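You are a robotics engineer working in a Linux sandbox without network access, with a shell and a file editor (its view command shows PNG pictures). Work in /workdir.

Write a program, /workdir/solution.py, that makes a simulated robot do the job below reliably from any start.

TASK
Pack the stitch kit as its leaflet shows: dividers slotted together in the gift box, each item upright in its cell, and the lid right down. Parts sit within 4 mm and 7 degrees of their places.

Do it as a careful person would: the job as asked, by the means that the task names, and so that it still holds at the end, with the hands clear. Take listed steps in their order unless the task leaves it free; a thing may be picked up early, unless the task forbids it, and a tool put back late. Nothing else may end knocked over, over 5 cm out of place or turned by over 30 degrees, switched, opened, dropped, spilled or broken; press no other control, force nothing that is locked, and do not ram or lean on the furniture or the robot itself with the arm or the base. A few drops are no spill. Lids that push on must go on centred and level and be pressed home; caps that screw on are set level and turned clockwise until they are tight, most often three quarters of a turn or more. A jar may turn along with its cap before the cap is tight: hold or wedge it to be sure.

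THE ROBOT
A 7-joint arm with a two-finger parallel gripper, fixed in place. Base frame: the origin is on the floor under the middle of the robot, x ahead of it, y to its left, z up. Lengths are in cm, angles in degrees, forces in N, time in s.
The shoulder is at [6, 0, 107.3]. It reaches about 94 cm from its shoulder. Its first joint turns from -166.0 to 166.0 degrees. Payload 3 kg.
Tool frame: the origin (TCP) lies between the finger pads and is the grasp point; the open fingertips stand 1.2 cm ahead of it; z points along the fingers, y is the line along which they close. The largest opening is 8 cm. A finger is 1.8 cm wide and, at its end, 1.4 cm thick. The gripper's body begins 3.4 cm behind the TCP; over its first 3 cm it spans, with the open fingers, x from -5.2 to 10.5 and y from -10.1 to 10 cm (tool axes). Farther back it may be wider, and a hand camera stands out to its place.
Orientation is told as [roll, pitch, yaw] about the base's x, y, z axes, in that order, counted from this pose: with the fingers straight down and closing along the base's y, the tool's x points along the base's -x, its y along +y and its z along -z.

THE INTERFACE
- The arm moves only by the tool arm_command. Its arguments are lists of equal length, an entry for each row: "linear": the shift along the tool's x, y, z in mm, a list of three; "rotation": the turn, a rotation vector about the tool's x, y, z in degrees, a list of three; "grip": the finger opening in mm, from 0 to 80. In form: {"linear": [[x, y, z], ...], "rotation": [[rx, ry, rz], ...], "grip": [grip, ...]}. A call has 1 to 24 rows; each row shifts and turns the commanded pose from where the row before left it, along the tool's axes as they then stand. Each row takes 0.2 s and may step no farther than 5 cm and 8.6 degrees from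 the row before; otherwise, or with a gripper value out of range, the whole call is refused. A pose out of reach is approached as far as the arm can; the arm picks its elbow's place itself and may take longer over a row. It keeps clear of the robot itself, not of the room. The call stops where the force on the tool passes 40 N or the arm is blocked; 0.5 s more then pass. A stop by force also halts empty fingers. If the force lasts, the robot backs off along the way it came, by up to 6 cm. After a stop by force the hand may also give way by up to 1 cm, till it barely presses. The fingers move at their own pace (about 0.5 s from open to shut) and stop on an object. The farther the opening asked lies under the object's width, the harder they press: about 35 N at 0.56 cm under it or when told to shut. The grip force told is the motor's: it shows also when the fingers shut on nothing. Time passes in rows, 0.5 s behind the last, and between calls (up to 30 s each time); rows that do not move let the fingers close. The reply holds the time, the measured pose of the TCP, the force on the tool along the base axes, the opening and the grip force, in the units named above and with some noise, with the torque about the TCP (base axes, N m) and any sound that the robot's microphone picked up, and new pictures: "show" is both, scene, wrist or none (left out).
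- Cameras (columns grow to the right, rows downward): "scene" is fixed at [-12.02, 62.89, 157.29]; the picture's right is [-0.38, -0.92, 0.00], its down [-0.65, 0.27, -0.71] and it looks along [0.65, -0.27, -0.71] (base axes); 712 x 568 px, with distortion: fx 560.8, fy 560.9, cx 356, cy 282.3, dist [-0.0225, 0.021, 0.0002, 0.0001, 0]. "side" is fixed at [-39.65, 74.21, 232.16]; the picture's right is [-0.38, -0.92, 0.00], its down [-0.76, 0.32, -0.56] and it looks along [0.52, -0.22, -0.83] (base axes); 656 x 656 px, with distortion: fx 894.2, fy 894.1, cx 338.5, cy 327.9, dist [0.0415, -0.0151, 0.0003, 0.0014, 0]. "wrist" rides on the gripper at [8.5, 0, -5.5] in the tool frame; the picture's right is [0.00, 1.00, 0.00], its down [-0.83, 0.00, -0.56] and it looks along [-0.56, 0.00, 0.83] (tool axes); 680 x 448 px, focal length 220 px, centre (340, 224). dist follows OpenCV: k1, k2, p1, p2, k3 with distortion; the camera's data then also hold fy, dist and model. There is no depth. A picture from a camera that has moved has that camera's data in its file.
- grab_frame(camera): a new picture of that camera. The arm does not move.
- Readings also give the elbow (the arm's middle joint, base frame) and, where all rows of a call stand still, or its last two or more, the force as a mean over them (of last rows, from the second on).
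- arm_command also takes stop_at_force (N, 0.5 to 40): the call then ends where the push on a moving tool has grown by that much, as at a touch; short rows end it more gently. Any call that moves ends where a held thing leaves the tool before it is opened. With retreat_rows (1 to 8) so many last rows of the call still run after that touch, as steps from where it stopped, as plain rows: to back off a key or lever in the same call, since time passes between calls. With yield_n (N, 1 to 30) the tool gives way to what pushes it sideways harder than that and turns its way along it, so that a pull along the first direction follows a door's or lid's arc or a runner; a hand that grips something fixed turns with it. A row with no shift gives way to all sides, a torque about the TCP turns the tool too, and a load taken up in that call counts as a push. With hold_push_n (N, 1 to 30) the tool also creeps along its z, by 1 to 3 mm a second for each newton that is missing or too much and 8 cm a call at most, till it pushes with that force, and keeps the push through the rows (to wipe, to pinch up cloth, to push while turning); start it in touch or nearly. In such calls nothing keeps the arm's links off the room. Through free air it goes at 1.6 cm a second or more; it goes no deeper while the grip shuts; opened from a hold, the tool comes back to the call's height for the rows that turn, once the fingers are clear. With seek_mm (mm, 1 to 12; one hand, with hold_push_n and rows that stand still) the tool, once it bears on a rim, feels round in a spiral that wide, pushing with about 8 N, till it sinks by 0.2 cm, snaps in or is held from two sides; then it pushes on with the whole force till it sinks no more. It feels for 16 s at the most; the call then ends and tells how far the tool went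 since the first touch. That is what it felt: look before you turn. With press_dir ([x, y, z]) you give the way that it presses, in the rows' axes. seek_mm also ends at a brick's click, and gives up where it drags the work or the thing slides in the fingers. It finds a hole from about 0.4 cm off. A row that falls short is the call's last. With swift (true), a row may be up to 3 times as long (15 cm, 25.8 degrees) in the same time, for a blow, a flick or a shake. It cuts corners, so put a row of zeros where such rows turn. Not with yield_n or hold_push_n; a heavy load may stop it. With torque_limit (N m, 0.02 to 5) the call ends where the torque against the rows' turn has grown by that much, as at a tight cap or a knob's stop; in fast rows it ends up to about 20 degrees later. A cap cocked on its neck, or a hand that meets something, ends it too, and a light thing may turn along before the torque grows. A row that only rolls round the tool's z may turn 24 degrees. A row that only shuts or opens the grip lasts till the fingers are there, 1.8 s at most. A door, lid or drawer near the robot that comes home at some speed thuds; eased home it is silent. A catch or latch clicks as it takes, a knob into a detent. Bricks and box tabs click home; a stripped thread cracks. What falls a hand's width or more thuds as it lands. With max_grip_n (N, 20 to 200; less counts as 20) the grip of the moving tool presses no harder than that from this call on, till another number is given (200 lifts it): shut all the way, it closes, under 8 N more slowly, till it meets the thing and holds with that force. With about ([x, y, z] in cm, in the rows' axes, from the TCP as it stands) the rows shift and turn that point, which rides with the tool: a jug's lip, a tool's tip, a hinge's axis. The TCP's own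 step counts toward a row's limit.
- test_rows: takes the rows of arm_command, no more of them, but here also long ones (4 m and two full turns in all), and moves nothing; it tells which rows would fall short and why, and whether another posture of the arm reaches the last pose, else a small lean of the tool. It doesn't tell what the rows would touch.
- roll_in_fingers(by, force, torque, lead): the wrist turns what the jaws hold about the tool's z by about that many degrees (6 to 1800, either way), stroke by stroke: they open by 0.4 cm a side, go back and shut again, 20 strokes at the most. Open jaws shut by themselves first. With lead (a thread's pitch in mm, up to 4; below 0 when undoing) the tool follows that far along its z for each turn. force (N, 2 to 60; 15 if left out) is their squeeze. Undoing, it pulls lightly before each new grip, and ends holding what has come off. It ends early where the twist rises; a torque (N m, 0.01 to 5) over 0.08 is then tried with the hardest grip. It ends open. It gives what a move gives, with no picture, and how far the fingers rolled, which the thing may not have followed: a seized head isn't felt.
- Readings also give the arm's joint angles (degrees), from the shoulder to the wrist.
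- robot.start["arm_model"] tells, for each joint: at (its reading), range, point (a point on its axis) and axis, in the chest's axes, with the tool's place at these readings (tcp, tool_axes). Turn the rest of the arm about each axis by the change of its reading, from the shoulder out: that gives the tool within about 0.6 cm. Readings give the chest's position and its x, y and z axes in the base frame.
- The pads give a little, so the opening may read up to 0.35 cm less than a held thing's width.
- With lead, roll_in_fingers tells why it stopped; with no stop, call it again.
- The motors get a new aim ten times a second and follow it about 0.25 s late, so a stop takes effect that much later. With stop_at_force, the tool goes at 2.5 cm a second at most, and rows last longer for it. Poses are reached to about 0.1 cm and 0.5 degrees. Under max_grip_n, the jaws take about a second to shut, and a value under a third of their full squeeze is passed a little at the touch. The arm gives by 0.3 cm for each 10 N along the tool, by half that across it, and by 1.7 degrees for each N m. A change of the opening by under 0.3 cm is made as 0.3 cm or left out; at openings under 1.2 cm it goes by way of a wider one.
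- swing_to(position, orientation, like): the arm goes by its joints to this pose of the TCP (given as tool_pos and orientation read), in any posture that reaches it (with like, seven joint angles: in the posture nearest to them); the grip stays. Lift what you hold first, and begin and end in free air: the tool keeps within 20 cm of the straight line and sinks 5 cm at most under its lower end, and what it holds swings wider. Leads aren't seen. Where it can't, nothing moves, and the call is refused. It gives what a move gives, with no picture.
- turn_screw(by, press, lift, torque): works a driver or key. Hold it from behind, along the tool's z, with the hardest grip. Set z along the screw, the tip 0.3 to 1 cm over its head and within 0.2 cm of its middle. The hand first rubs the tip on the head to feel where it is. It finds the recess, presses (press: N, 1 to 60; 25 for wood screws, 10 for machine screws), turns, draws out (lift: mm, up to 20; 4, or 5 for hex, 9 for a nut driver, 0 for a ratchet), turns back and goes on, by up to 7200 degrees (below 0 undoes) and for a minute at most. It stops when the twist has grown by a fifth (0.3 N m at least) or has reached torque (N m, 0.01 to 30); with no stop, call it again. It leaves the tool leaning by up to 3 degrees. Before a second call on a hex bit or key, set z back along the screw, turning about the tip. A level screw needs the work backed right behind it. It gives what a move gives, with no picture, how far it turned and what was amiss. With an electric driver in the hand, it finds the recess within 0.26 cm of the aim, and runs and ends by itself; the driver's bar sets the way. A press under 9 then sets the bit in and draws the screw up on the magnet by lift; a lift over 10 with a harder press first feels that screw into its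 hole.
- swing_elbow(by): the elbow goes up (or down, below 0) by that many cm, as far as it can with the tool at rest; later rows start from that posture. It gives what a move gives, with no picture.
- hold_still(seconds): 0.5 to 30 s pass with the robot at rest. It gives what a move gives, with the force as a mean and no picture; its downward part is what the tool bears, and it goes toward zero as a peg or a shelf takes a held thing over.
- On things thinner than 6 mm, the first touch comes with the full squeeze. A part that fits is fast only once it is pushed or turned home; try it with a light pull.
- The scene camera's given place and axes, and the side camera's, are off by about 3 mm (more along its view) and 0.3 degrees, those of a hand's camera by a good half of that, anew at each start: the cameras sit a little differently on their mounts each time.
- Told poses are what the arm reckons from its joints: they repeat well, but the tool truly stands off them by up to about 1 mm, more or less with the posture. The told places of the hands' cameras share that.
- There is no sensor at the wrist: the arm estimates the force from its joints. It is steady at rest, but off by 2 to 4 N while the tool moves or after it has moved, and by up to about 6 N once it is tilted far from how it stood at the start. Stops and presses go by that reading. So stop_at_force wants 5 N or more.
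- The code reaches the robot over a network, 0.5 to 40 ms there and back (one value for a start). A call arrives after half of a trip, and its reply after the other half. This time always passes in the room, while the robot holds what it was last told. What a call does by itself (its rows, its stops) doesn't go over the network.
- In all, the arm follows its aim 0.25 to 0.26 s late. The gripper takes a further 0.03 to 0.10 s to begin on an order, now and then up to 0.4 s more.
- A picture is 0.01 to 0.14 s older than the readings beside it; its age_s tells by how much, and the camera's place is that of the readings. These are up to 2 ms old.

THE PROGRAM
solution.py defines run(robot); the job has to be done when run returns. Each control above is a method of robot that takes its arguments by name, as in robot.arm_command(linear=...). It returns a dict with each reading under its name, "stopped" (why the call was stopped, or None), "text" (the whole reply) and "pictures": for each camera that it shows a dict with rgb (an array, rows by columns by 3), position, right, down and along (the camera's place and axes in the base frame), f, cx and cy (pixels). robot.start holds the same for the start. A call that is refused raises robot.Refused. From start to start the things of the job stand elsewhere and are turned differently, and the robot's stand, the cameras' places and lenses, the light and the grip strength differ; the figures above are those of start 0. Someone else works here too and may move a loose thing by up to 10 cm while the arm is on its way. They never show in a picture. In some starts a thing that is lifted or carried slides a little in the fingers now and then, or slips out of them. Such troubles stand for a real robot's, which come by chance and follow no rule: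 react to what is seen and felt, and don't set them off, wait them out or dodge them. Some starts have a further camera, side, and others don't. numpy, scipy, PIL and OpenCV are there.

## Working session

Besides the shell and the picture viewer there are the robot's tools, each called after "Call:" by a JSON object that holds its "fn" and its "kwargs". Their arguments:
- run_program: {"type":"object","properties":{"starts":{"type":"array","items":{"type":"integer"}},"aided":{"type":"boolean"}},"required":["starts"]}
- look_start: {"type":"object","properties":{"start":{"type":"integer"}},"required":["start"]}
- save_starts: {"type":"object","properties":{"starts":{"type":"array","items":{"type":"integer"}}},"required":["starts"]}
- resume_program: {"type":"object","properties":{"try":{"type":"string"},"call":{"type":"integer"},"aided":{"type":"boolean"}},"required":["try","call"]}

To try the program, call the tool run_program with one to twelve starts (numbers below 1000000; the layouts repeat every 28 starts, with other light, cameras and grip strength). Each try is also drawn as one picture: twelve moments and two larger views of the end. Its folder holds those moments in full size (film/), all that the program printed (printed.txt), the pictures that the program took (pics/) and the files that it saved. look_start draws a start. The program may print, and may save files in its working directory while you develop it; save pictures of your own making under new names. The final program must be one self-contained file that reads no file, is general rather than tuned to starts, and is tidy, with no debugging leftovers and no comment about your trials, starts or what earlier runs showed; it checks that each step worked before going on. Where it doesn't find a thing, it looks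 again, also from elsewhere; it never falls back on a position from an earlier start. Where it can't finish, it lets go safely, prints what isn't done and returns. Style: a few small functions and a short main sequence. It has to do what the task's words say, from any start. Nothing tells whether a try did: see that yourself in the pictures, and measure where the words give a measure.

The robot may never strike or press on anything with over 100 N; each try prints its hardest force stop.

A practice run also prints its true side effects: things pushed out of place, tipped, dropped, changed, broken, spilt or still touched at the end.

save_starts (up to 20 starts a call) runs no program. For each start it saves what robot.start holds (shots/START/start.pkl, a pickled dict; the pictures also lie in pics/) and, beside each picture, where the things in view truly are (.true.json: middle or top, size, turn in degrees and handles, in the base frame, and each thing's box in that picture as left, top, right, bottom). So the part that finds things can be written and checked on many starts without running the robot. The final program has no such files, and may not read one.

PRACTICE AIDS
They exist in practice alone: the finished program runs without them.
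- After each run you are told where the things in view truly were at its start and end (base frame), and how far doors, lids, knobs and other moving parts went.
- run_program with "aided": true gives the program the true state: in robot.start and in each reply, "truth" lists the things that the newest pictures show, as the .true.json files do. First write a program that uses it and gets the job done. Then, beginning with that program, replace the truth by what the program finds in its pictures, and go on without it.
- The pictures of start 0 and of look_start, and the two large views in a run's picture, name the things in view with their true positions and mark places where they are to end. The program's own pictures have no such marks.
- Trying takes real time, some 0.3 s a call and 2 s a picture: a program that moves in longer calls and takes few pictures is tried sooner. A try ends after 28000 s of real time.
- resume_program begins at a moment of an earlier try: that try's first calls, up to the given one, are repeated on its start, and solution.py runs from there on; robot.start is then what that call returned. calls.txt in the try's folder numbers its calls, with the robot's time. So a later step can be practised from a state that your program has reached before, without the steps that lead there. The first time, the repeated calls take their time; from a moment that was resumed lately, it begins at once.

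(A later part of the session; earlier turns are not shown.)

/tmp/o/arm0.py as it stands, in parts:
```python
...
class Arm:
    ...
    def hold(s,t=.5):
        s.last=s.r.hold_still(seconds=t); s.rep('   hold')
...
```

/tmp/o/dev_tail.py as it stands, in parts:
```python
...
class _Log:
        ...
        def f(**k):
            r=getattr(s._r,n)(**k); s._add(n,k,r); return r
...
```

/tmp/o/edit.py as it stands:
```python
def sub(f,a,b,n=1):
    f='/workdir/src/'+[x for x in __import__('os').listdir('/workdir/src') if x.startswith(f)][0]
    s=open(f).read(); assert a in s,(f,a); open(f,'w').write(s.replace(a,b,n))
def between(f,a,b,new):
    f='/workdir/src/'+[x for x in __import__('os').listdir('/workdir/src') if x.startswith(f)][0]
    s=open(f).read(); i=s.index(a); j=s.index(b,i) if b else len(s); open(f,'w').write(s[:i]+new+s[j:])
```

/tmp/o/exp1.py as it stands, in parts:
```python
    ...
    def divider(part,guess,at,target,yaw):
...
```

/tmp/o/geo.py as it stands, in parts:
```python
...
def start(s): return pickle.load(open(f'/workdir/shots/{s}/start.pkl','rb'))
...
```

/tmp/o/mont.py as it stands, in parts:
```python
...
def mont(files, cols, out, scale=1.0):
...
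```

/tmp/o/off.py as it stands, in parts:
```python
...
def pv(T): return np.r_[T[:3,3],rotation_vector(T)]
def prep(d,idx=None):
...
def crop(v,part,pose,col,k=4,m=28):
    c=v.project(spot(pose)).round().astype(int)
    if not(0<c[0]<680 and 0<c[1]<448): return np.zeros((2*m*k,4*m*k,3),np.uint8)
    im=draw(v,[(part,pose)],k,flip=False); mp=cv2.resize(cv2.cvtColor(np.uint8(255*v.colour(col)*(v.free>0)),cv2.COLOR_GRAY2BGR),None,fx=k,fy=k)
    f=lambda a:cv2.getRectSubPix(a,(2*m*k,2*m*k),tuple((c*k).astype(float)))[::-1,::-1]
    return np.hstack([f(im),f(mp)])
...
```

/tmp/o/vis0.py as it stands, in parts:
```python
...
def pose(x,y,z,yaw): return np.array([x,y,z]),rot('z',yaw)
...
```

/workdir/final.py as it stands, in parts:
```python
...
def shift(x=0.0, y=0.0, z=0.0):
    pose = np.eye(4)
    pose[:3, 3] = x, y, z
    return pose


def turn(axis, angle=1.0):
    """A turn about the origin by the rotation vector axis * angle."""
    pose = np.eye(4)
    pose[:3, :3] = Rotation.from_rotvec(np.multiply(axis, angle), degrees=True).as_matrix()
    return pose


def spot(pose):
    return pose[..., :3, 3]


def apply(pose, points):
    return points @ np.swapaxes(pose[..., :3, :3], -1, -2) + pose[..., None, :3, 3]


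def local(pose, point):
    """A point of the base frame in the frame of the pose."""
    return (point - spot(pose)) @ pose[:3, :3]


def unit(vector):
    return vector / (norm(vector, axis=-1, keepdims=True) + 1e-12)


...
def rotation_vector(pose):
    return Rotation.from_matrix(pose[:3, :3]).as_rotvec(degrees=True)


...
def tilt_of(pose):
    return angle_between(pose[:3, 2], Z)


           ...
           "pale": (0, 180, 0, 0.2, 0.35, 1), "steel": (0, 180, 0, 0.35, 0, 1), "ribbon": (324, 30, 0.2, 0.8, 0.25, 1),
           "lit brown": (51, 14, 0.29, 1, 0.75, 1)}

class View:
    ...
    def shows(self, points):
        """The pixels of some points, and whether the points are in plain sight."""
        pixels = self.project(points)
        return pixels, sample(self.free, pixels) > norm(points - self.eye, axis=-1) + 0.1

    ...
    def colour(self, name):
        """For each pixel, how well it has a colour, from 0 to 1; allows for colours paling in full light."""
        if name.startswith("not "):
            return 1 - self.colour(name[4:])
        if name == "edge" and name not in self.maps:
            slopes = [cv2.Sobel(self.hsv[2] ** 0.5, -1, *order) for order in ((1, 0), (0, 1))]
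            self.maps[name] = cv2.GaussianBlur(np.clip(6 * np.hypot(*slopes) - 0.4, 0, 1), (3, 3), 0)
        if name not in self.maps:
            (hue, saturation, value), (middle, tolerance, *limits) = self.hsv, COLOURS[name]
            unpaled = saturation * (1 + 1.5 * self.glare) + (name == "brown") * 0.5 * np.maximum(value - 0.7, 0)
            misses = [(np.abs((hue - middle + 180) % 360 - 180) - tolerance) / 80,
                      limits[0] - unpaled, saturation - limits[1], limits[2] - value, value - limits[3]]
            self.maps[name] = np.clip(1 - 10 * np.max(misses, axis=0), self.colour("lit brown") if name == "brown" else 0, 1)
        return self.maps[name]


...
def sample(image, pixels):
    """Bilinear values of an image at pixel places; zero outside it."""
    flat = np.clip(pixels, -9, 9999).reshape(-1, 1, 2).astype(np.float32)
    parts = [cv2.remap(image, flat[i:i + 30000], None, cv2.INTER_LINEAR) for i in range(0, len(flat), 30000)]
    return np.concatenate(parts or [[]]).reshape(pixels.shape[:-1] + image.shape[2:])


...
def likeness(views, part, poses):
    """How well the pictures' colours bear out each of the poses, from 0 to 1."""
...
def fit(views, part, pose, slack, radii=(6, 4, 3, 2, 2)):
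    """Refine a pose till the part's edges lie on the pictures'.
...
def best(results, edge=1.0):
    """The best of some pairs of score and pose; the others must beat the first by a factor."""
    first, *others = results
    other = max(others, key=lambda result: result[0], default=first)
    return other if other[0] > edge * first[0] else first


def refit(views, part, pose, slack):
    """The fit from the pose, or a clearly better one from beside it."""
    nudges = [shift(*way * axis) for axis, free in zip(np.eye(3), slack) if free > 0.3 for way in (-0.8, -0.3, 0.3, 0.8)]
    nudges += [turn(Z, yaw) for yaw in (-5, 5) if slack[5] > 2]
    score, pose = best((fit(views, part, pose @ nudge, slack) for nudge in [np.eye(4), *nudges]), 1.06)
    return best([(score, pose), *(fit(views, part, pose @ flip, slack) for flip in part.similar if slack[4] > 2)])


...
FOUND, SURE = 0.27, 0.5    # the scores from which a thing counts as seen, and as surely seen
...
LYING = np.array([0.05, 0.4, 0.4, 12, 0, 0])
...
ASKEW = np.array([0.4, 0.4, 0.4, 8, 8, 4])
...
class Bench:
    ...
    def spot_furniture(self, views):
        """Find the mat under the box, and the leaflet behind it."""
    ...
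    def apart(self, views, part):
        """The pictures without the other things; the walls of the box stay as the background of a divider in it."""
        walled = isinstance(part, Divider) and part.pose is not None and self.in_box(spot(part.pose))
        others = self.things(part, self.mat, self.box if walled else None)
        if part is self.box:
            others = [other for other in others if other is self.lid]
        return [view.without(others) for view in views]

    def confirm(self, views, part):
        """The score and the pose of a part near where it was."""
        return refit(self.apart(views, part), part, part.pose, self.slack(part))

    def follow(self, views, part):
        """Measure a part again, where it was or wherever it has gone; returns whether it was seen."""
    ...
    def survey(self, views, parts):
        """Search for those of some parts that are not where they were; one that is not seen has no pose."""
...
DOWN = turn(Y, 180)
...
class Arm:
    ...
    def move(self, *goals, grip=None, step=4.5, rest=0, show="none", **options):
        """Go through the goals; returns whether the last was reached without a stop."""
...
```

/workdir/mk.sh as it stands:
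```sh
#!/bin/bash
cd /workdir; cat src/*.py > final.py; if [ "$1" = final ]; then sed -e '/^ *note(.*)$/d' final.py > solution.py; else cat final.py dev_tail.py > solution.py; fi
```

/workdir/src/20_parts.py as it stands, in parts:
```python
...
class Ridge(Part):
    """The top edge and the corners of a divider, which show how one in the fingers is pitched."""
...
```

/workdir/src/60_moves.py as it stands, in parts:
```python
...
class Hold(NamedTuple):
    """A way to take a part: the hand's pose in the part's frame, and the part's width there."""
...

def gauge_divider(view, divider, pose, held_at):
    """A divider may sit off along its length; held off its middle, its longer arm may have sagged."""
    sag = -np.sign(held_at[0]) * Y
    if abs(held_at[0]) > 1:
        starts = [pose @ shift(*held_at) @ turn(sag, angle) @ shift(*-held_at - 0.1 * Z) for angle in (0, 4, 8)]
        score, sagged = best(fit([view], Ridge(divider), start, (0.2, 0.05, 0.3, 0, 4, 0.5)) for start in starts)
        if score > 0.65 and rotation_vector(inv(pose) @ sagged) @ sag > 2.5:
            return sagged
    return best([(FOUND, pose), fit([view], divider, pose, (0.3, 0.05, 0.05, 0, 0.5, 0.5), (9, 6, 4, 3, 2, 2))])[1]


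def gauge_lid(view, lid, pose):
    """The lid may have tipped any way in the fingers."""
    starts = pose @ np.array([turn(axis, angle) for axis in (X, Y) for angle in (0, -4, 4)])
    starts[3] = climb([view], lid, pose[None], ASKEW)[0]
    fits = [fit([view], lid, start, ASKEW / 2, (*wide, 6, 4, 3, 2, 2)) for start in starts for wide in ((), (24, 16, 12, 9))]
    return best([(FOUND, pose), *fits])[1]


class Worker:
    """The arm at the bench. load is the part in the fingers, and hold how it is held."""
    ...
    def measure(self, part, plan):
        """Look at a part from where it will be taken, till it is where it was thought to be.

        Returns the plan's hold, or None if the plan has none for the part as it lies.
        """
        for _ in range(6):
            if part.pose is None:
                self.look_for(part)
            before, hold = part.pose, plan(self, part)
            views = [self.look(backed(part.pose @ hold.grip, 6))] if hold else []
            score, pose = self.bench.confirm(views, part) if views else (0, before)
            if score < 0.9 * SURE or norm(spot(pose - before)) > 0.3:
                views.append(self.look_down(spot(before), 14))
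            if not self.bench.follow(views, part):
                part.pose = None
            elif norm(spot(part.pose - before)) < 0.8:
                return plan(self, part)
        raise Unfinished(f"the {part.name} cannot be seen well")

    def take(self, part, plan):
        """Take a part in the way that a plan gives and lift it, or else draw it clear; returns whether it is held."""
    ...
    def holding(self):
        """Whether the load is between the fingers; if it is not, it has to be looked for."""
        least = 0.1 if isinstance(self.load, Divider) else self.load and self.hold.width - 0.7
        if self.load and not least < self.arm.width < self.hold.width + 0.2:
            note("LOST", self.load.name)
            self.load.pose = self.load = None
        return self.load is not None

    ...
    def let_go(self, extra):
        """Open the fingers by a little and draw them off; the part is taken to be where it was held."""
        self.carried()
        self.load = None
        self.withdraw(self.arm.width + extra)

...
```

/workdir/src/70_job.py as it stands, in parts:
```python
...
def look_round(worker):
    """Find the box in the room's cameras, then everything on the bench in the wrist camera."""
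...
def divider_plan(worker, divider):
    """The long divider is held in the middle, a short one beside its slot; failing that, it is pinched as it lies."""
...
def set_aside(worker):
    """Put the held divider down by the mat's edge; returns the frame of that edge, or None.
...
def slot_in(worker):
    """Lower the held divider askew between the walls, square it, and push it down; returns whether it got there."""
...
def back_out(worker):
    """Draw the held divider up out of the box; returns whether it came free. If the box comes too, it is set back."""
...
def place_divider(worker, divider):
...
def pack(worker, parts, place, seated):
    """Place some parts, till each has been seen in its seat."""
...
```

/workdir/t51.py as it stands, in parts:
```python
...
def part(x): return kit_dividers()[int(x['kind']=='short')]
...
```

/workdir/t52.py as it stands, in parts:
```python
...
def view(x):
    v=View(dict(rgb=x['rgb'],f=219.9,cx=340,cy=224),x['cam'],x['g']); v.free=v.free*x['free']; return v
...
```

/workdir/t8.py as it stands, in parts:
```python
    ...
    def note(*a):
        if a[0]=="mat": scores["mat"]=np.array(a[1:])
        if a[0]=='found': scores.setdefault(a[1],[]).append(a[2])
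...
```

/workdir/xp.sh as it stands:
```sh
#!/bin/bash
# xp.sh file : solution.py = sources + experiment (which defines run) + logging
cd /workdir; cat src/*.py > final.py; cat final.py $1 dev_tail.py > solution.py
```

```bash
cd /workdir && cat off.py sh.py summ.py fin.py t54.py t51.py t52.py edit.py
```

```text
"""dev: offline views of a run"""
import geo,importlib,sys,cv2,numpy as np
import solution as S
from solution import *
from mont import mont
def runviews(d):
    L=geo.runlog(d); P=geo.runpics(d); out={}; k=0; mount=CAMERA_MOUNT
    r0=L[0][2]
    pose0=shift(*r0['tool_pos'])@DOWN; bias=spot(pose0-told_camera(P[0])@inv(CAMERA_MOUNT))
    cal=False
    for i,(n,a,r) in enumerate(L):
        if 'wrist' not in r['pictures']: continue
        p=P[k]; k+=1
        assert np.allclose(p['position'],r['pictures']['wrist']['position'],atol=.02),(i,k)
        p.update({x:r['pictures']['wrist'][x] for x in ('position','right','down','along')})
        out[i]=(p,r)
    bq=0
    for i,(p,r) in list(out.items())[:6]:
        if r['gripper_width']>7.9:
            q,s=fit([View(p,CAMERA_MOUNT)],Pads(r['gripper_width']),np.eye(4),(0.3,0.3,0.3,0.1,0.1,0.15),(12,9,6,4,3,2,2))
            if q>bq: bq=q; mount=inv(s)@CAMERA_MOUNT
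    V={}
    for i,(p,r) in out.items():
        pose=shift(*bias)@told_camera(p)@inv(CAMERA_MOUNT); v=View(p,pose@mount)
        for hull in [PALM_HULL]+[(h+r['gripper_width']/2*Y)*(1,sd,1) for h in FINGER_HULLS for sd in (-1,1)]: v.free[v.covered(apply(pose,hull),4)]=0
        v.tool=pose; v.truth=r.get('truth'); v.width=r['gripper_width']; V[i]=v
    return V
def tp(t): return shift(*t['centre'])@turn(Z,t['yaw'])
def tr(v,name): return [tp(t) for t in v.truth if name in t['name']][0]
def draw(v,things,k=2,crop=None,flip=True):
    im=cv2.resize(v.rgb[...,::-1].astype(np.uint8),None,fx=k,fy=k,interpolation=cv2.INTER_CUBIC); A=[]
    for part,pose in things:
        P=v.project(apply(pose,part.edges(local(pose,v.eye))[:,0])); A.append(P)
        for p in np.clip(P,-99,2000): cv2.circle(im,tuple(np.round((p+.5)*k-.5).astype(int)),1,(255,0,255),-1)
    if crop:
        P=np.concatenate(A); a=np.maximum(P.min(0)-crop,0)*k; b=(P.max(0)+crop)*k; im=im[int(a[1]):int(b[1]),int(a[0]):int(b[0])]
    return np.ascontiguousarray(im[::-1,::-1] if flip else im)
np.set_printoptions(precision=2,suppress=True,linewidth=160)
def pv(T): return np.r_[T[:3,3],rotation_vector(T)]
def prep(d,idx=None):
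    idx=idx or (slice(1,4) if d[:3]=='006' else slice(2,7) if d<'011' else slice(2,8))
    V=runviews(d); T=geo.runlog(d)[0][2]['truth']; views=[V[k] for k in list(V)[idx]]
    b=Bench(); tb=tp(T[0])@shift(z=2.3); b.box.pose=tb
    ring=apply(b.box.pose,corners(span(-25,25,2),span(-14,10,2),[-4.6])); ring=ring[b.box.distance(ring)>3]
    g=grey_gains(np.concatenate([v.colours_at(ring) for v in views]))
    for v in V.values(): v.balance(g)
    b.mat.pose=tb@shift(0,-1.6,-4.6)
    return V,T,views,b
def crop(v,part,pose,col,k=4,m=28):
    c=v.project(spot(pose)).round().astype(int)
    if not(0<c[0]<680 and 0<c[1]<448): return np.zeros((2*m*k,4*m*k,3),np.uint8)
    im=draw(v,[(part,pose)],k,flip=False); mp=cv2.resize(cv2.cvtColor(np.uint8(255*v.colour(col)*(v.free>0)),cv2.COLOR_GRAY2BGR),None,fx=k,fy=k)
    f=lambda a:cv2.getRectSubPix(a,(2*m*k,2*m*k),tuple((c*k).astype(float)))[::-1,::-1]
    return np.hstack([f(im),f(mp)])
S.note=lambda *a:None
"""sh.py RUN call... : wrist pictures (flipped) at these calls"""
from off import *
import sys,glob,os
d=os.path.basename(glob.glob(f'runs/{sys.argv[1]}*')[0]); L=geo.runlog(d); P=geo.runpics(d)
idx=[i for i,(n,a,r) in enumerate(L) if 'wrist' in r['pictures']]
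ims=[]
for c in sys.argv[2:]:
    i=min(idx,key=lambda i:abs(i-int(c))); im=np.ascontiguousarray(P[idx.index(i)]['rgb'][::-1,::-1,::-1].astype(np.uint8)); cv2.putText(im,str(i),(5,25),0,.8,(0,255,255),2); ims.append(im)
mont(ims,2,'v/a.png')
import geo,sys,re,numpy as np,glob,os
from solution import *
np.set_printoptions(precision=2,suppress=True,linewidth=160)
def tool(r):
    p=shift(*r['tool_pos']); p[:3,:3]=Rotation.from_euler("xyz",r["orientation"],degrees=True).as_matrix()@DOWN[:3,:3]; return p
def nums(s): return [float(x) for x in re.findall(r'-?\d+\.\d*',s)]
def match(T,name): return [x for x in T if all(w in x['name'] for w in name.split())]
for d in sorted(sum([[os.path.basename(x) for x in glob.glob(f'runs/{a}*')] for a in sys.argv[1:]],[])):
    L=geo.runlog(d); N=open(f'runs/{d}/notes.txt').read().split('\n'); print('==',d,len(L),'calls',open(f'runs/{d}/printed.txt').read().strip()[-300:])
    T0=L[0][2].get('truth'); out=[]
    for n in N:
        m=re.match(r'\[(\d+)\] +(.*)',n)
        if not m: continue
        i,t=int(m[1]),m[2]; v=nums(t); show=False
        if t.startswith('found'):
            name=re.match(r'found ([a-z ]+) ',t)[1]; show=v[0]<.42 or v[-1]>4
            if T0 and i<12 and len(v)>3 and match(T0,name):
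                tb=shift(*T0[0]['centre'])@turn(Z,T0[0]['yaw'])@shift(z=2.3)
                x=min(match(T0,name),key=lambda x:norm(local(tb,np.array(x['centre']))-v[1:4])); e=norm(local(tb,np.array(x['centre']))-v[1:4])
                if e>.6 or abs(x['tilt']-v[-1])>5 or show: show=True; t+=f" ERR {e:.1f} truetilt {x['tilt']}"
        elif t.startswith('follow'): show=v[0]<.3 or norm(v[1:4])>.4
        elif t.startswith('then'): show=v[0]<.3 or norm(v[1:4])>.4
        elif t.startswith('inspect'): show=v[0]<.35 or norm(v[1:4])>.22
        elif t.startswith('take'): show=abs(v[0])>.2 or abs(v[5])>17; t=t[:t.index(']')+1]
        elif t.startswith('held'): show='SLID' in t
        elif t.startswith('slot'): show=v[0]>.35
        elif t.startswith('drop'): show=abs(v[0])>.2 or v[3]>2.9 or norm(v[4:6])>2
        elif t.startswith('plan'): show=not v or v[0]>5
        elif t.startswith('calibrated'): show=v[0]<.9
        elif t.startswith(('box','closed','mat','lid plan','pressed')): show=False
        elif t.startswith('STOP'): show=not any(q.startswith((f'[{i}] slot',f'[{i}] lid ',f'[{i}] pressed',f'[{i}] put down')) for q in N); t=t[:5]+t[13:62]+t[t.index(' F='):]
        else: show=True
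        if show: out.append((i,re.sub(r' +',' ',t).replace('-0. ','0 ').replace(' 0. ',' 0 ')))
    last={}; heldat={}
    for i,(n,k,r) in enumerate(L):
        for x in (r.get('truth') or []) if 'tool_pos' in r else []:
            c=np.array(x['centre']); nm=x['name']
            if 'short' in nm: continue
            l=local(tool(r),c); held=i>12 and r['finger_force']>5 and r['gripper_width']<7 and norm(l)<3.5 and abs(l[1])<.5 and 'box' not in nm
            if held:
                tk=[nums(q) for q in N if ' take ' in q and int(q[1:q.index(']')])<=i][-1]
                g=shift(*tk[1:4])@turn(tk[4:7])@DOWN; e=l-spot(inv(g))
                if norm(e)>.35 and r['gripper_width']>.1: out.append((i,f"  truth: in hand {nm} off {e} tilt {x['tilt']}"))
                heldat[nm]=i
            elif nm in last and heldat.get(nm,-1)<last[nm][1] and norm(c-last[nm][0])>.25 and ('box' in nm or not(last.get('teal gift box') and norm((c-last['teal gift box'][0])[:2])<10.5)): out.append((i,f"  truth: {nm} moved {c-last[nm][0]} tilt {x['tilt']} yaw {x['yaw']}"))
            last[nm]=(c,i)
    for i,t in sorted(out,key=lambda o:o[0]): print(f' [{i}] {t}')
"""fin.py PREFIX: last true places against the seats (aided logs)"""
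import geo,sys,glob,os,numpy as np
from solution import *
np.set_printoptions(precision=2,suppress=True,linewidth=160)
for d in sorted(sum([[os.path.basename(x) for x in glob.glob(f'runs/{a}*')] for a in sys.argv[1:]],[])):
    L=geo.runlog(d); last={}
    for i,(n,k,r) in enumerate(L):
        T=r.get('truth') or []; bx=[x for x in T if 'box' in x['name']]
        if not bx: continue
        B=shift(*bx[0]['centre'])@turn(Z,bx[0]['yaw'])@shift(z=2.3)
        for x in T:
            l=local(B,np.array(x['centre']))
            last[x['name']+(str(int(round((l[0]+6.45)/4.3))) if 'short' in x['name'] else '')]=(l,x['tilt'],(x['yaw']-bx[0]['yaw']+45)%90-45,i)
    E=[]
    for p in kit_dividers()+kit_items():
        nm=p.name+(str(int(round((p.seat[0,3]+6.45)/4.3))) if 'short' in p.name else '')
        k=[k for k in last if all(w in k for w in nm.split())]
        if not k: continue
        l,t,y,i=last[k[0]]; E.append((norm(l-spot(p.seat)),nm,min(t,180-t),abs(y) if 'div' in nm else 0))
    E.sort(reverse=True)
    print(d,len(E),'parts; worst',[(round(float(e[0]),2),e[1]) for e in E[:3]],'tilt',max(e[2] for e in E),'yaw',max(e[3] for e in E))
from t52 import *
for x in D:
    if x['kind']=='long': continue
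    p=gauge_divider(view(x),part(x),x['pose'],spot(x['grip'])); e=pv(inv(x['pose'])@p)
    if abs(e[4])>2 or x['tilt']>3 or inv(x['grip'])[0,3]<0: print(x['run'],x['call'],round(inv(x['grip'])[0,3],1),x['tilt'],x['e'],e, np.array(est(x,3)))
from off import *
import pickle
D=pickle.load(open('/tmp/heldd.pkl','rb'))
def view(x):
    v=View(dict(rgb=x['rgb'],f=220,cx=340,cy=224),x['cam'],x['g']); v.free=v.free*x['free']; return v
def part(x): return kit_dividers()[int(x['kind']=='short')]
if __name__=='__main__':
    import collections
    print(collections.Counter((x['kind'],round(inv(x['grip'])[0,3],1),round(tilt_of(x['grip']@DOWN))) for x in D))
    ims=[]
    for r,c in (('032_start66',79),('032_start66',81),('030_start67',62),('022_start6',31),('032_start60',32),('030_start57',29),('030_start58',29),('030_start71',29)):
        x=min([x for x in D if x['run']==r and x['kind']=='short'],key=lambda x:abs(x['call']-c)); v=view(x)
        im=draw(v,[(part(x),x['pose'])],2)[100:760,600:760].copy(); cv2.putText(im,f"{r[9:]}:{x['tilt']}",(2,20),0,.7,(0,255,255),2); ims.append(im)
    cv2.imwrite('v/a.png',np.hstack(ims))
from t51 import *
import collections
def view(x):
    v=View(dict(rgb=x['rgb'],f=219.9,cx=340,cy=224),x['cam'],x['g']); v.free=v.free*x['free']; return v
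class Edge(Part):
    """top edge and end of a held divider"""
    def __init__(s,d,spacing,corner): s.h=d.half_length; s.sp=spacing; s.corner=corner
    def edges(s,eye):
        h=s.h; E=[line((-h,y,1.5),(h,y,1.5),REDDER,Z+np.sign(y)*Y,s.sp) for y in(-.15,.15)]
        for e in(-1,1):
            seen=e*eye[0]>h
            E.append(line((e*h,-.1,1.5),(e*h,.1,1.5),ANY if seen else REDDER,e*X,s.corner))
            if seen: E.append(line((e*h,-.1,-1.5),(e*h,.1,-1.5),REDDER,e*X-Z,s.corner))
        return np.concatenate(E)
def est(x,mode):
    v=view(x); p=part(x); g=shift(*spot(x['grip'])); sg=-np.sign(g[0,3]) or 1
    q=p if mode==0 else Edge(p,*[(0.2,.05),(0.1,.05),(.2,.025)][mode-1])
    R=[fit([v],q,x['pose']@g@shift(z=-.1)@turn(Y,sg*a)@inv(g),(0.2,0.05,0.3,0,4,0.5),(6,4,3,2,2)) for a in(0,4,8)]
    s,pose=best(R); e=inv(x['pose'])@pose
    return s,sg*rotation_vector(e)[1],e[0,3],e[2,3]
if __name__=='__main__':
  S_=[x for x in D if x['kind']=='short' and inv(x['grip'])[0,3]>0]
  for mode in range(4):
    R=np.array([[x['tilt'],x['e'][0],x['e'][2],*est(x,mode)] for x in S_]); print('mode',mode,'score',np.percentile(R[:,3],[2,50]),'x err',(R[:,5]-R[:,1]).std().round(2),'z err',(R[:,6]-R[:,2]).mean().round(2),(R[:,6]-R[:,2]).std().round(2))
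    for lo,hi in((0,0),(1,1),(2,3),(4,9)):
        r=R[(R[:,0]>=lo)&(R[:,0]<=hi)]; print('  ',lo,hi,len(r),np.percentile(r[:,4]-r[:,0],[0,5,25,50,75,95,100]).round(1))
def sub(f,a,b,n=1):
    f='/workdir/src/'+[x for x in __import__('os').listdir('/workdir/src') if x.startswith(f)][0]
    s=open(f).read(); assert a in s,(f,a); open(f,'w').write(s.replace(a,b,n))
def between(f,a,b,new):
    f='/workdir/src/'+[x for x in __import__('os').listdir('/workdir/src') if x.startswith(f)][0]
    s=open(f).read(); i=s.index(a); j=s.index(b,i) if b else len(s); open(f,'w').write(s[:i]+new+s[j:])
```

```bash
cd /workdir && export OMP_NUM_THREADS=1 OPENBLAS_NUM_THREADS=1 && cat > t55.py <<'E'
from t52 import *
import collections
rows=[]
prev=None
for x in D:
    if x['kind']=='long': continue
    v=view(x); p=part(x); held=spot(x['grip']); pose=x['pose']
    sag=-np.sign(held[0])*Y
    R=Ridge(p)
    starts=[pose@shift(*held)@turn(sag,a)@shift(*-held-0.1*Z) for a in (0,4,8)]
    sc,sg=best(fit([v],R,s,(0.2,0.05,0.3,0,4,0.5)) for s in starts)
    s0,p0=best(fit([v],R,pose@shift(z=dz),(0.3,0.05,0.15,0,0.3,0.5)) for dz in (0,-.1))
    e=inv(pose)@sg
    gz=(e@shift(*held))[2,3]-held[2]; gx=(e@shift(*held))[0,3]-held[0]
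    first=not(prev and prev['run']==x['run'] and x['call']-prev['call']<8); prev=x
    rows.append((x['run'],x['call'],first,round(inv(x['grip'])[0,3],1),x['tilt'],np.array([sc,s0,rotation_vector(e)@sag,gx,gz])))
pickle.dump(rows,open('/tmp/rows.pkl','wb'))
print(len(rows))
for r in rows:
    if r[3]>0 and (r[5][2]>2.5 and r[5][0]>.65 or r[4]>2): print(*r)
E
time python3 t55.py
```

```text
226
020_start11 80 False 2.6 3 [ 0.89  0.79  3.07 -0.09 -0.06]
020_start13 46 True 2.6 3 [ 0.95  0.84  2.57 -0.04 -0.07]
020_start13 48 False 2.6 2 [ 0.87  0.75  2.78 -0.07 -0.03]
020_start13 78 True 2.6 4 [ 0.93  0.84  4.2  -0.12  0.01]
020_start13 80 False 2.6 4 [ 0.79  0.71  4.4  -0.1   0.01]
021_start17 29 True 2.6 2 [ 0.9   0.8   2.62  0.02 -0.06]
021_start17 62 True 2.6 4 [ 0.9   0.81  4.22 -0.05 -0.15]
021_start17 64 False 2.6 5 [ 0.83  0.71  4.06 -0.05 -0.11]
021_start22 32 False 2.6 3 [ 0.86  0.73  2.5  -0.09  0.08]
021_start22 38 False 2.6 1 [ 0.76  0.82  2.53 -0.11  0.35]
021_start25 30 True 2.6 3 [ 0.95  0.82  2.59  0.14 -0.07]
022_start6 31 True 2.6 2 [ 0.94  0.85  5.45 -0.06 -0.37]
022_start6 33 False 2.6 2 [ 0.85  0.7   7.88 -0.12  0.17]
022_start6 39 False 2.6 0 [ 0.87  0.74  6.39 -0.13  0.43]
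022_start6 66 False 2.6 0 [0.78 0.77 3.37 0.01 0.17]
022_start6 80 True 2.6 4 [ 0.86  0.76  5.09 -0.06 -0.1 ]
022_start6 82 False 2.6 3 [ 0.79  0.65  8.   -0.14  0.22]
028_start12 31 True 2.6 0 [0.87 0.87 3.65 0.11 0.07]
028_start12 48 True 2.6 0 [ 0.85  0.84  3.92  0.05 -0.17]
028_start19 29 True 2.6 1 [ 0.86  0.84  3.82 -0.14 -0.15]
028_start19 48 False 2.6 0 [0.74 0.66 2.63 0.13 0.14]
028_start27 64 True 2.6 0 [ 0.83  0.81  3.21  0.09 -0.14]
030_start59 93 True 2.6 0 [ 0.74  0.67  3.72 -0.13  0.61]
030_start61 66 False 2.6 0 [0.83 0.82 3.43 0.08 0.02]
030_start66 47 True 2.6 0 [ 0.78  0.78  6.91 -0.06  0.48]
030_start67 62 True 2.6 6 [ 0.95  0.79  5.84 -0.08 -0.13]
030_start67 64 False 2.6 5 [ 0.93  0.76  5.62 -0.08 -0.13]
030_start67 69 False 2.6 6 [ 1.    0.79  5.89 -0.07 -0.13]
030_start71 29 True 2.6 3 [ 0.8   0.58  1.9  -0.13  0.98]
032_start66 31 False 2.6 1 [ 0.83  0.74  5.36 -0.03  0.25]
032_start66 47 True 2.6 0 [ 0.79  0.77  6.88 -0.07  0.48]
032_start66 79 True 2.6 7 [ 0.92  0.76  5.74 -0.18 -0.12]
032_start66 81 False 2.6 7 [ 0.76  0.66  5.1  -0.17 -0.08]
032_start66 85 False 2.6 4 [ 0.81  0.78 -1.67 -0.06  0.19]
032_start66 118 True 2.6 9 [ 0.89  0.83  5.75 -0.04  0.05]
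real	0m19.479s
user	0m18.986s
sys	0m0.513s
```

```bash
cd /workdir && export OMP_NUM_THREADS=1 OPENBLAS_NUM_THREADS=1 && grep -n "red" runs/032_start60/notes.txt | head -40; python3 sh.py 032_start60 138 139 148 149
```

```text
14:[9] found red spool 0.61 [-27.39  18.44  -4.17] 90.00
150:[136] plan red spool 77.50
151:[139] follow red spool 0.24 [ 0.03 -0.01  0.25  0.13  0.   -0.  ]
155:[145] found red spool 0.59 [-27.58  17.68  -4.18] 90.00
156:[145] plan red spool 77.50
157:[148] follow red spool 0.26 [ 0.02  0.01  0.26 -0.5   0.    0.  ]
161:[154] found red spool 0.58 [-27.55  17.66  -4.16] 90.00
162:[154] plan red spool 77.50
163:[157] follow red spool 0.25 [-0.23 -0.01 -0.26 -0.39 -0.    0.  ]
167:[163] found red spool 0.60 [-27.56  17.67  -4.16] 90.00
168:[163] plan red spool 77.50
169:[166] follow red spool 0.23 [-0.22  0.   -0.26 -0.41 -0.    0.  ]
173:[172] found red spool 0.58 [-27.57  17.66  -4.17] 90.00
174:[172] plan red spool 77.50
175:[175] follow red spool 0.24 [-0.08 -0.02  0.29 -0.22  0.   -0.  ]
179:[181] found red spool 0.58 [-27.57  17.67  -4.18] 90.00
180:[181] plan red spool 77.50
181:[184] follow red spool 0.26 [-0.01 -0.01  0.27 -0.25  0.    0.  ]
```

View /workdir/v/a.png

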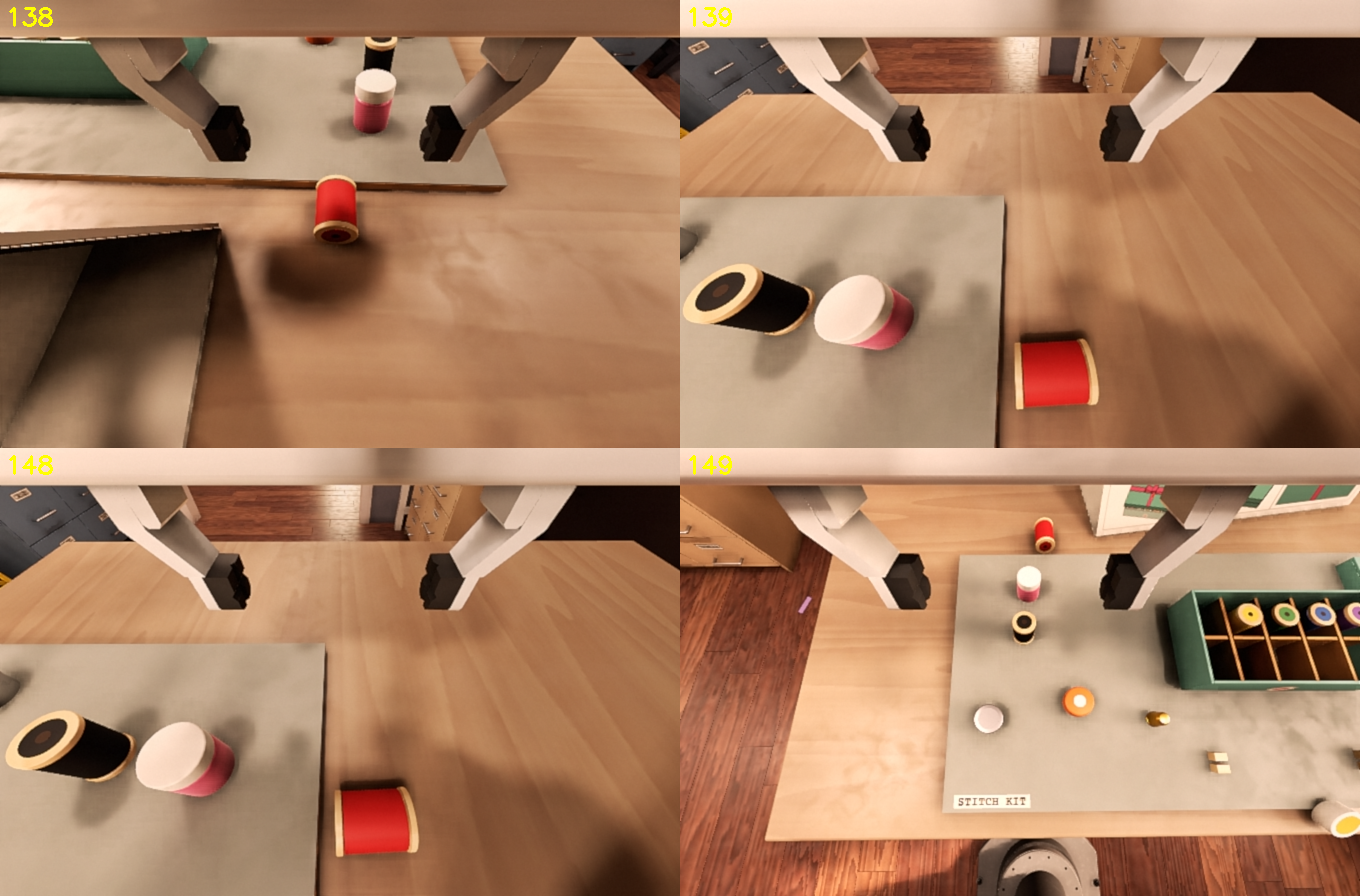

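```bash
cd /workdir && export OMP_NUM_THREADS=1 OPENBLAS_NUM_THREADS=1 && head -24 runs/032_start60/notes.txt; sed -n 148,158p runs/032_start60/notes.txt; cat > t56.py <<'E'
from off import *
V,T,views,b=prep('032_start60')
b.spot_furniture(views); b.survey(views,b.parts)
red=b.items[4]; print(pv(inv(b.box.pose)@red.pose),[t for t in V[139].truth if 'red' in t['name']], red.pose)
for ks in ([138],[139],[138,139]):
    vs=[V[k] for k in ks]
    s,p=b.confirm(vs,red); va=b.apart(vs,red)
    print(ks,s,likeness(va,red,p[None]),pv(inv(red.pose)@p), 'plain',refit(vs,red,red.pose,LYING)[0],'askew',refit(vs,red,red.pose,ASKEW)[0],pv(inv(red.pose)@refit(vs,red,red.pose,ASKEW)[1]))
mont([crop(v,red,p,'red',4,60) for v in va],1,'v/a.png')
E
python3 t56.py
```

```text
[3] calibrated 0.99 [ 0.1   0.22 -0.06 -0.01 -0.    0.01]
[9] mat 0.59
[9] box [ 63.29  27.92  79.54  -0.     0.   -45.02] mat [-0.03 -1.52 -4.6   0.   -0.    0.01] [40. 17.] leaflet [ 1.91 23.13 -5.5   0.   -0.    7.95] [1.   1.17 1.4 ]
[9] found long divider 0.61 [ -0.01 -13.51  -3.08] 0.00
[9] found short divider 0.75 [27.95 -9.   -3.06] 0.00
[9] found short divider 0.69 [33.13 -8.99 -3.07] 0.00
[9] found short divider 0.66 [17.49 -8.99 -2.99] 0.00
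[9] found short divider 0.65 [22.75 -9.   -3.09] 0.00
[9] found lid 0.90 [26.49  7.01 -2.69] 0.00
[9] found purple spool 0.73 [-38.14 -13.41  -2.71] 0.00
[9] found blue spool 0.71 [13.9  -6.68 -2.64] 0.00
[9] found green spool 0.67 [-17.9   11.66  -2.68] 0.00
[9] found yellow spool 0.72 [-35.93   3.24  -2.67] 0.00
[9] found red spool 0.61 [-27.39  18.44  -4.17] 90.00
[9] found tape measure 0.78 [-24.31  -6.51  -3.72] 0.00
[9] found thimble 0.62 [-15.01  -8.59  -3.49] 0.00
[9] found bead pot 0.83 [-30.02   8.9   -2.75] 0.00
[9] found black spool 0.67 [-30.73   2.63  -2.66] 0.00
[9] found white tin 0.74 [  2.75 -19.23  -3.95] 29.30
[9] found pin tin 0.73 [-34.95  -8.36  -3.77] 0.00
[11] follow long divider 0.62 [-0.01  0.04 -0.01 -0.    0.    0.05]
[13] take long divider 0.02 [ 0.   0.   1.3  0.  -0.   0. ] [  53.74   18.41   77.74  -68.91 -166.29    0.  ]
[14] closed 0.22
[16] held long divider 0.27 0.27 [ 0.    0.02 -0.01  0.   -0.09 -0.02] 
[136]    then 0.74 [-0.03 -0.06 -0.01 -0.    0.   -0.08]
[136] inspect yellow spool 0.82 [ 0.04 -0.08  0.   -0.   -0.   -0.  ]
[136] plan red spool 77.50
[139] follow red spool 0.24 [ 0.03 -0.01  0.25  0.13  0.   -0.  ]
[139]    then 0.24 [ 0.03 -0.01  0.25  0.13  0.   -0.  ]
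[145] follow gift box 0.80 [ 0.03  0.03 -0.04 -0.   -0.    0.11]
[145]    then 0.80 [ 0.03  0.03 -0.04 -0.   -0.    0.11]
[145] found red spool 0.59 [-27.58  17.68  -4.18] 90.00
[145] plan red spool 77.50
[148] follow red spool 0.26 [ 0.02  0.01  0.26 -0.5   0.    0.  ]
[148]    then 0.26 [ 0.02  0.01  0.26 -0.5   0.    0.  ]
[-27.41  18.46  -4.14 -70.69  68.36  70.69] [{'name': 'red thread spool', 'centre': [56.9, 60.3, 75.4], 'size': [2.8, 2.8, 3.8], 'yaw': -43.0, 'tilt': 90, 'foot_top_z': [73.7, 77.0]}] [[-0.   -0.73  0.68 56.98]
 [-0.    0.68  0.73 60.33]
 [-1.    0.   -0.   75.36]
 [ 0.    0.    0.    1.  ]]
[138] 0.18759273435481752 [0.24] [ 0.02 -0.   -0.12 -0.56 -0.   -0.  ] plain 0.18759273435481752 askew 0.20671048876531248 [ 0.04  0.   -0.13 -0.29 -0.35 -5.35]
[139] 0.6557185839723939 [0.79] [ 0.03  0.01 -0.06 -0.22 -0.   -0.  ] plain 0.6557185839723939 askew 0.677826377485392 [ 0.12  0.   -0.02 -0.26 -1.81 -0.1 ]
[138, 139] 0.24896025869293548 [0.44] [-0.03  0.01  0.24 -0.28 -0.   -0.  ] plain 0.24896025869293548 askew 0.2590693647513089 [-0.02  0.01  0.24 -0.2  -1.29 -1.13]
```

```bash
cd /workdir && export OMP_NUM_THREADS=1 OPENBLAS_NUM_THREADS=1 && cat >> t56.py <<'E'
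import copy
for k in (138,139):
    v=V[k]
    for c,sk in red.skin:
        q=copy.copy(red); q.skin=[(c,sk)]
        pts=apply(red.pose,sk[:,0]); n=sk[:,1]@red.pose[:3,:3].T; f=(unit(v.eye-pts)*n).sum(1)>.1
        px,seen=v.shows(pts)
        print(k,c,likeness([v],q,red.pose[None]),f.sum(),(f&seen).sum(),[np.median(sample(h,px[f])).round(2) for h in v.hsv] if f.any() else '')
mont([crop(V[k],red,red.pose,'red',4,60) for k in (138,139)],1,'v/a.png')
E
python3 t56.py | tail -7
```

```text
[138] 0.18759273435481752 [0.24] [ 0.02 -0.   -0.12 -0.56 -0.   -0.  ] plain 0.18759273435481752 askew 0.20671048876531248 [ 0.04  0.   -0.13 -0.29 -0.35 -5.35]
[139] 0.6557185839723939 [0.79] [ 0.03  0.01 -0.06 -0.22 -0.   -0.  ] plain 0.6557185839723939 askew 0.677826377485392 [ 0.12  0.   -0.02 -0.26 -1.81 -0.1 ]
[138, 139] 0.24896025869293548 [0.44] [-0.03  0.01  0.24 -0.28 -0.   -0.  ] plain 0.24896025869293548 askew 0.2590693647513089 [-0.02  0.01  0.24 -0.2  -1.29 -1.13]
138 red [0.86] 27 27 [np.float32(5.49), np.float32(0.84), np.float32(0.71)]
138 cream [0.08] 11 11 [np.float32(23.95), np.float32(0.77), np.float32(0.3)]
139 red [0.9] 20 20 [np.float32(72.12), np.float32(0.81), np.float32(0.81)]
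139 cream [0.7] 0 0 
```

View /workdir/v/a.png

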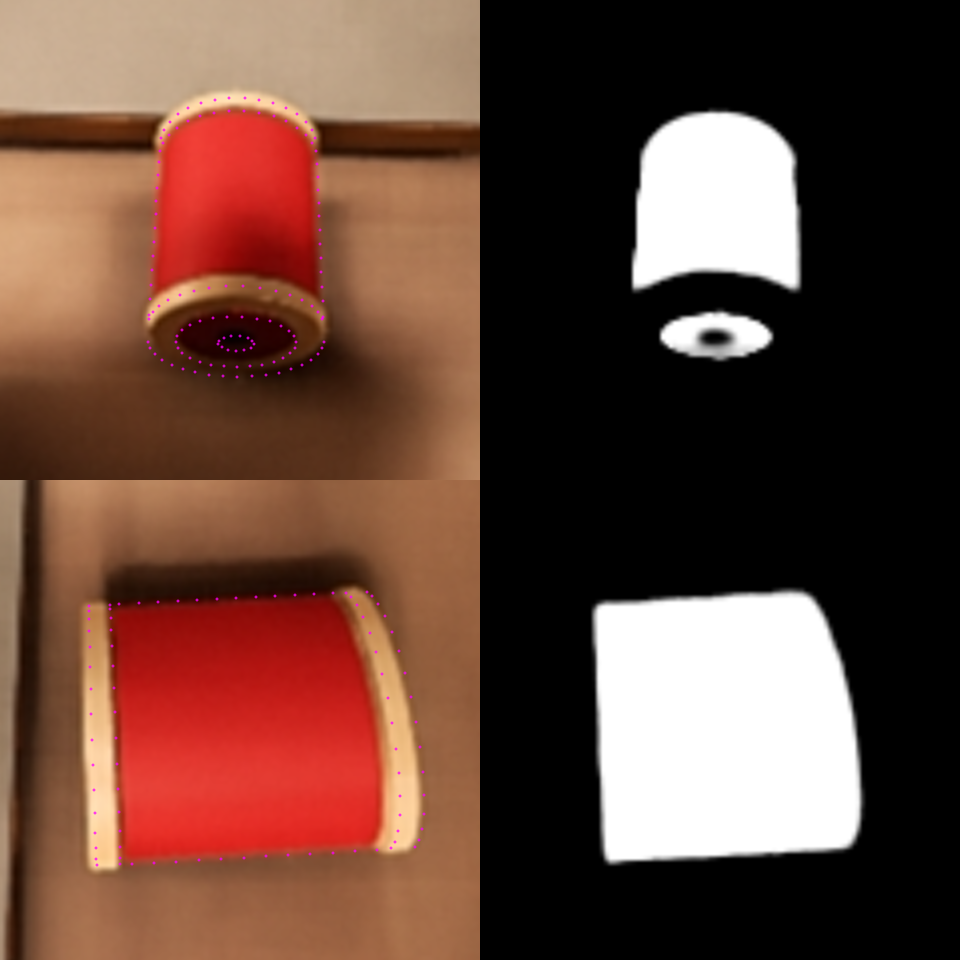

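```bash
cd /workdir && export OMP_NUM_THREADS=1 OPENBLAS_NUM_THREADS=1 && python3 - <<'E'
from edit import *
sub('30','''           "lit brown": (51, 14, 0.29, 1, 0.75, 1)}''','''           "lit brown": (51, 14, 0.29, 1, 0.75, 1), "shaded cream": (28, 12, 0, 0.82, 0.12, 0.5)}
ALSO = {"brown": "lit brown", "cream": "shaded cream"}''')
sub('30','''self.colour("lit brown") if name == "brown" else 0, 1)''','''self.colour(ALSO[name]) if name in ALSO else 0, 1)''')
between('60','def gauge_divider','def gauge_lid','''def gauge_divider(view, divider, pose, held_at):
    """A divider may sit off along its length; held off its middle, its longer arm may have sagged about the pads."""
    if abs(held_at[0]) > 1:
        ridge, axis = Ridge(divider), -np.sign(held_at[0]) * Y
        starts = [pose @ shift(*held_at) @ turn(axis, angle) @ shift(*-held_at - 0.1 * Z) for angle in (0, 4, 8)]
        level = max(fit([view], ridge, start, (0.3, 0.05, 0.15, 0, 0.3, 0.5))[0] for start in (pose, starts[0]))
        score, sagged = best(fit([view], ridge, start, (0.2, 0.05, 0.3, 0, 4, 0.5)) for start in starts)
        sunk = local(sagged, spot(pose @ shift(*held_at)))[2] - held_at[2]
        if score > max(0.7, 1.06 * level) and -0.1 < sunk < 0.25 and rotation_vector(inv(pose) @ sagged) @ axis > 2.5:
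            return sagged
    return best([(FOUND, pose), fit([view], divider, pose, (0.3, 0.05, 0.05, 0, 0.5, 0.5), (9, 6, 4, 3, 2, 2))])[1]


''')
sub('60','''            if not self.bench.follow(views, part):
                part.pose = None''','''            if not (self.bench.follow(views, part) or len(views) > 1 and self.bench.follow(views[1:], part)):
                part.pose = None''')
E
./mk.sh; python3 t56.py | tail -7; cat > t54.py <<'E'
from t52 import *
for x in D:
    if x['kind']=='long': continue
    p=gauge_divider(view(x),part(x),x['pose'],spot(x['grip'])); e=pv(inv(x['pose'])@p)
    if abs(e[4])>2 or x['tilt']>3: print(x['run'],x['call'],round(inv(x['grip'])[0,3],1),x['tilt'],x['e'],e)
E
python3 t54.py; cat x_div.py x_far.py
```

```text
[138] 0.6986940152416137 [0.89] [ 0.02 -0.   -0.12 -0.48 -0.   -0.  ] plain 0.6986940152416137 askew 0.7021116244646379 [ 0.04 -0.   -0.13 -0.43 -0.42 -0.43]
[139] 0.6552943385485372 [0.79] [ 0.03  0.01 -0.06 -0.14 -0.   -0.  ] plain 0.6552943385485372 askew 0.6779031915802597 [ 0.13  0.   -0.02 -0.19 -1.81 -0.11]
[138, 139] 0.7304752931385751 [0.93] [-0.03  0.   -0.08 -0.21 -0.   -0.  ] plain 0.7304752931385751 askew 0.7362713071835749 [-0.03  0.   -0.08 -0.21 -0.28 -1.85]
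138 red [0.86] 27 27 [np.float32(6.06), np.float32(0.83), np.float32(0.71)]
138 cream [0.85] 11 11 [np.float32(24.04), np.float32(0.77), np.float32(0.3)]
139 red [0.9] 20 20 [np.float32(76.32), np.float32(0.81), np.float32(0.81)]
139 cream [0.7] 0 0 
020_start11 80 2.6 3 [-0.1   0.   -0.27] [-0.01  0.   -0.2   0.   -3.07  0.02]
020_start13 46 2.6 3 [-0.11  0.08 -0.3 ] [ 0.02  0.01 -0.19 -0.   -2.57  0.1 ]
020_start13 48 2.6 2 [-0.11 -0.   -0.31] [-0.    0.   -0.16  0.   -2.78  0.05]
020_start13 78 2.6 4 [-0.05  0.04 -0.35] [-0.02  0.   -0.17 -0.   -4.2   0.05]
020_start13 80 2.6 4 [-0.07  0.02 -0.36] [ 0.01 -0.   -0.19 -0.   -4.4   0.12]
021_start17 29 2.6 2 [ 0.08  0.04 -0.2 ] [ 0.08  0.   -0.18  0.   -2.62  0.05]
021_start17 62 2.6 4 [ 0.04  0.02 -0.46] [ 0.06  0.   -0.34 -0.   -4.22  0.05]
021_start17 64 2.6 5 [ 0.09 -0.02 -0.4 ] [ 0.05  0.   -0.29  0.   -4.06  0.08]
021_start25 30 2.6 3 [ 0.05 -0.03 -0.26] [ 0.08 -0.01 -0.19  0.    2.59 -0.11]
022_start6 80 2.6 4 [ 0.08  0.05 -0.4 ] [ 0.06  0.01 -0.33 -0.   -5.09  0.01]
030_start67 62 2.6 6 [ 0.04  0.07 -0.37] [ 0.07  0.   -0.39 -0.   -5.84  0.03]
030_start67 64 2.6 5 [ 0.01  0.02 -0.43] [ 0.06  0.   -0.38 -0.   -5.62  0.03]
030_start67 69 2.6 6 [-0.01 -0.04 -0.44] [ 0.07  0.   -0.39 -0.   -5.89  0.05]
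032_start66 79 2.6 7 [ 0.07 -0.01 -0.51] [-0.03  0.01 -0.37  0.   -5.74  0.03]
032_start66 81 2.6 7 [ 0.03 -0.02 -0.54] [-0.05  0.01 -0.31 -0.   -5.1   0.02]
032_start66 85 2.6 4 [-0.02 -0.11  0.11] [-0.  0.  0.  0. -0. -0.]
032_start66 118 2.6 9 [-0.3   0.05 -0.65] [-0.18 -0.   -0.2  -0.01  5.75 -0.11]

def run(robot):
    worker = Worker(robot); bench = worker.bench
    worker.arm.move(grip=worker.arm.width+1,rest=3); worker.arm.move(shift(z=8)@worker.arm.aim)
    look_round(worker)
    poses=[d.pose for d in bench.dividers[1:]]
    bench.stands=[s for s in bench.stands if tilt_of(s.pose)<5 and not bench.in_box(spot(s.pose))]
    for k in range(4):
        d=Divider('x',5.25,[0],-1,np.eye(4)); d.pose=shift(69.3+3.68*k,9.2-3.68*k,76.4)@turn(Z,45); bench.stands.append(Stand(d))
    d=Divider('x',10.5,[0],-1,np.eye(4)); d.pose=shift(53.7,18.4,76.4)@turn(Z,-45); bench.stands.append(Stand(d))
    for d in bench.dividers[1:]:
        k=min(range(len(poses)),key=lambda k:norm(spot(poses[k]-bench.seat(d)))-5*(tilt_of(poses[k])>45) if poses[k] is not None else 999); d.pose=poses.pop(k)
    try: pack(worker, bench.dividers, place_divider, divider_seated); print("dividers ok")
    except Unfinished as t: print(t)

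def run(robot):
    worker = Worker(robot); bench=worker.bench; arm=worker.arm
    look_round(worker)
    for head,yaw in ((75,180),(40,170)):
        for d in (70,70.7,71.0,71.3,71.6,71.9,70):
            lo,hi=60,100
            for _ in range(30):
                r=(lo+hi)/2; h=shift(*SHOULDER*(1,1,0))@turn(Z,head)@shift(r,0,86 if head>50 else 100)@turn(Z,yaw)@grip_at((0,0,0),38 if head>50 else 10)
                if norm(wrist_of(h)-SHOULDER)>d: hi=r
                else: lo=r
            if head<50: continue
            ok=arm.move(*(worker.route(h) if d==70 else [h]),rest=2,step=4.5 if d==70 else .4)
            note('stretch',d,ok,pv(inv(h)@arm.pose),np.array(arm.reply['joint angles']),arm.reply['ft_force'],arm.reply['t'])
    lid=bench.lid
    worker.measure(lid,lid_plan)
    for k in range(2):
        way=4*unit((spot(lid.pose)-SHOULDER)*(1,1,0)); before=lid.pose
        room,hand=worker.pressing_hand(lid,lid.crest(way),way); note('out',room)
        worker.slide(hand,way); lid.pose=shift(*way)@lid.pose
        bench.follow([worker.look_down(spot(lid.pose),14)],lid); note('lid went',way,spot(lid.pose-before),norm(spot(lid.pose)-SHOULDER))
    pack(worker,[lid],place_lid,lid_seated)
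    arm.move(shift(z=8) @ arm.aim, grip=8)
```

```bash
cd /workdir && cat > x_wedge.py <<'E'

def run(robot):
    global gauge_divider
    worker = Worker(robot); bench=worker.bench; arm=worker.arm
    look_round(worker)
    rnd=np.random.default_rng(int(1000*robot.start['pictures']['scene']['position'][0])%1000)
    trials=[(7,0),(10,0),(8,1),(5,0)]; rnd.shuffle(trials); trials=[tuple(t) for t in trials]
    real_gauge=gauge_divider; done=set()
    def place(worker, divider):
        global gauge_divider
        if divider is bench.dividers[0] or divider in done or tilt_of(divider.pose)>3:
            gauge_divider=real_gauge
            return place_divider(worker, divider)
        done.add(divider); a,g=trials.pop()
        gauge_divider=real_gauge if g else (lambda v,d,p,h:p)
        def plan(w,d):
            h=divider_plan(w,d)
            return h and Hold(h.grip@DOWN@turn(Y,a)@DOWN,h.width)
        if not worker.take(divider, plan): return
        worker.hold=Hold(worker.hold.grip@DOWN@turn(Y,-a)@DOWN,worker.hold.width)
        note("TRIAL",a,g,pv(worker.hold.grip@DOWN))
        if slot_in(worker):
            worker.let_go(1.0)
        elif worker.holding() and back_out(worker):
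            gauge_divider=real_gauge
            by_edges, edge = arm.width > 1, set_aside(worker)
    try: pack(worker, bench.dividers, place, divider_seated); print("dividers ok")
    except Unfinished as t: print(t)
    arm.move(shift(z=8) @ arm.aim, grip=8)
E
./xp.sh x_wedge.py
```

```text
(no output)
```

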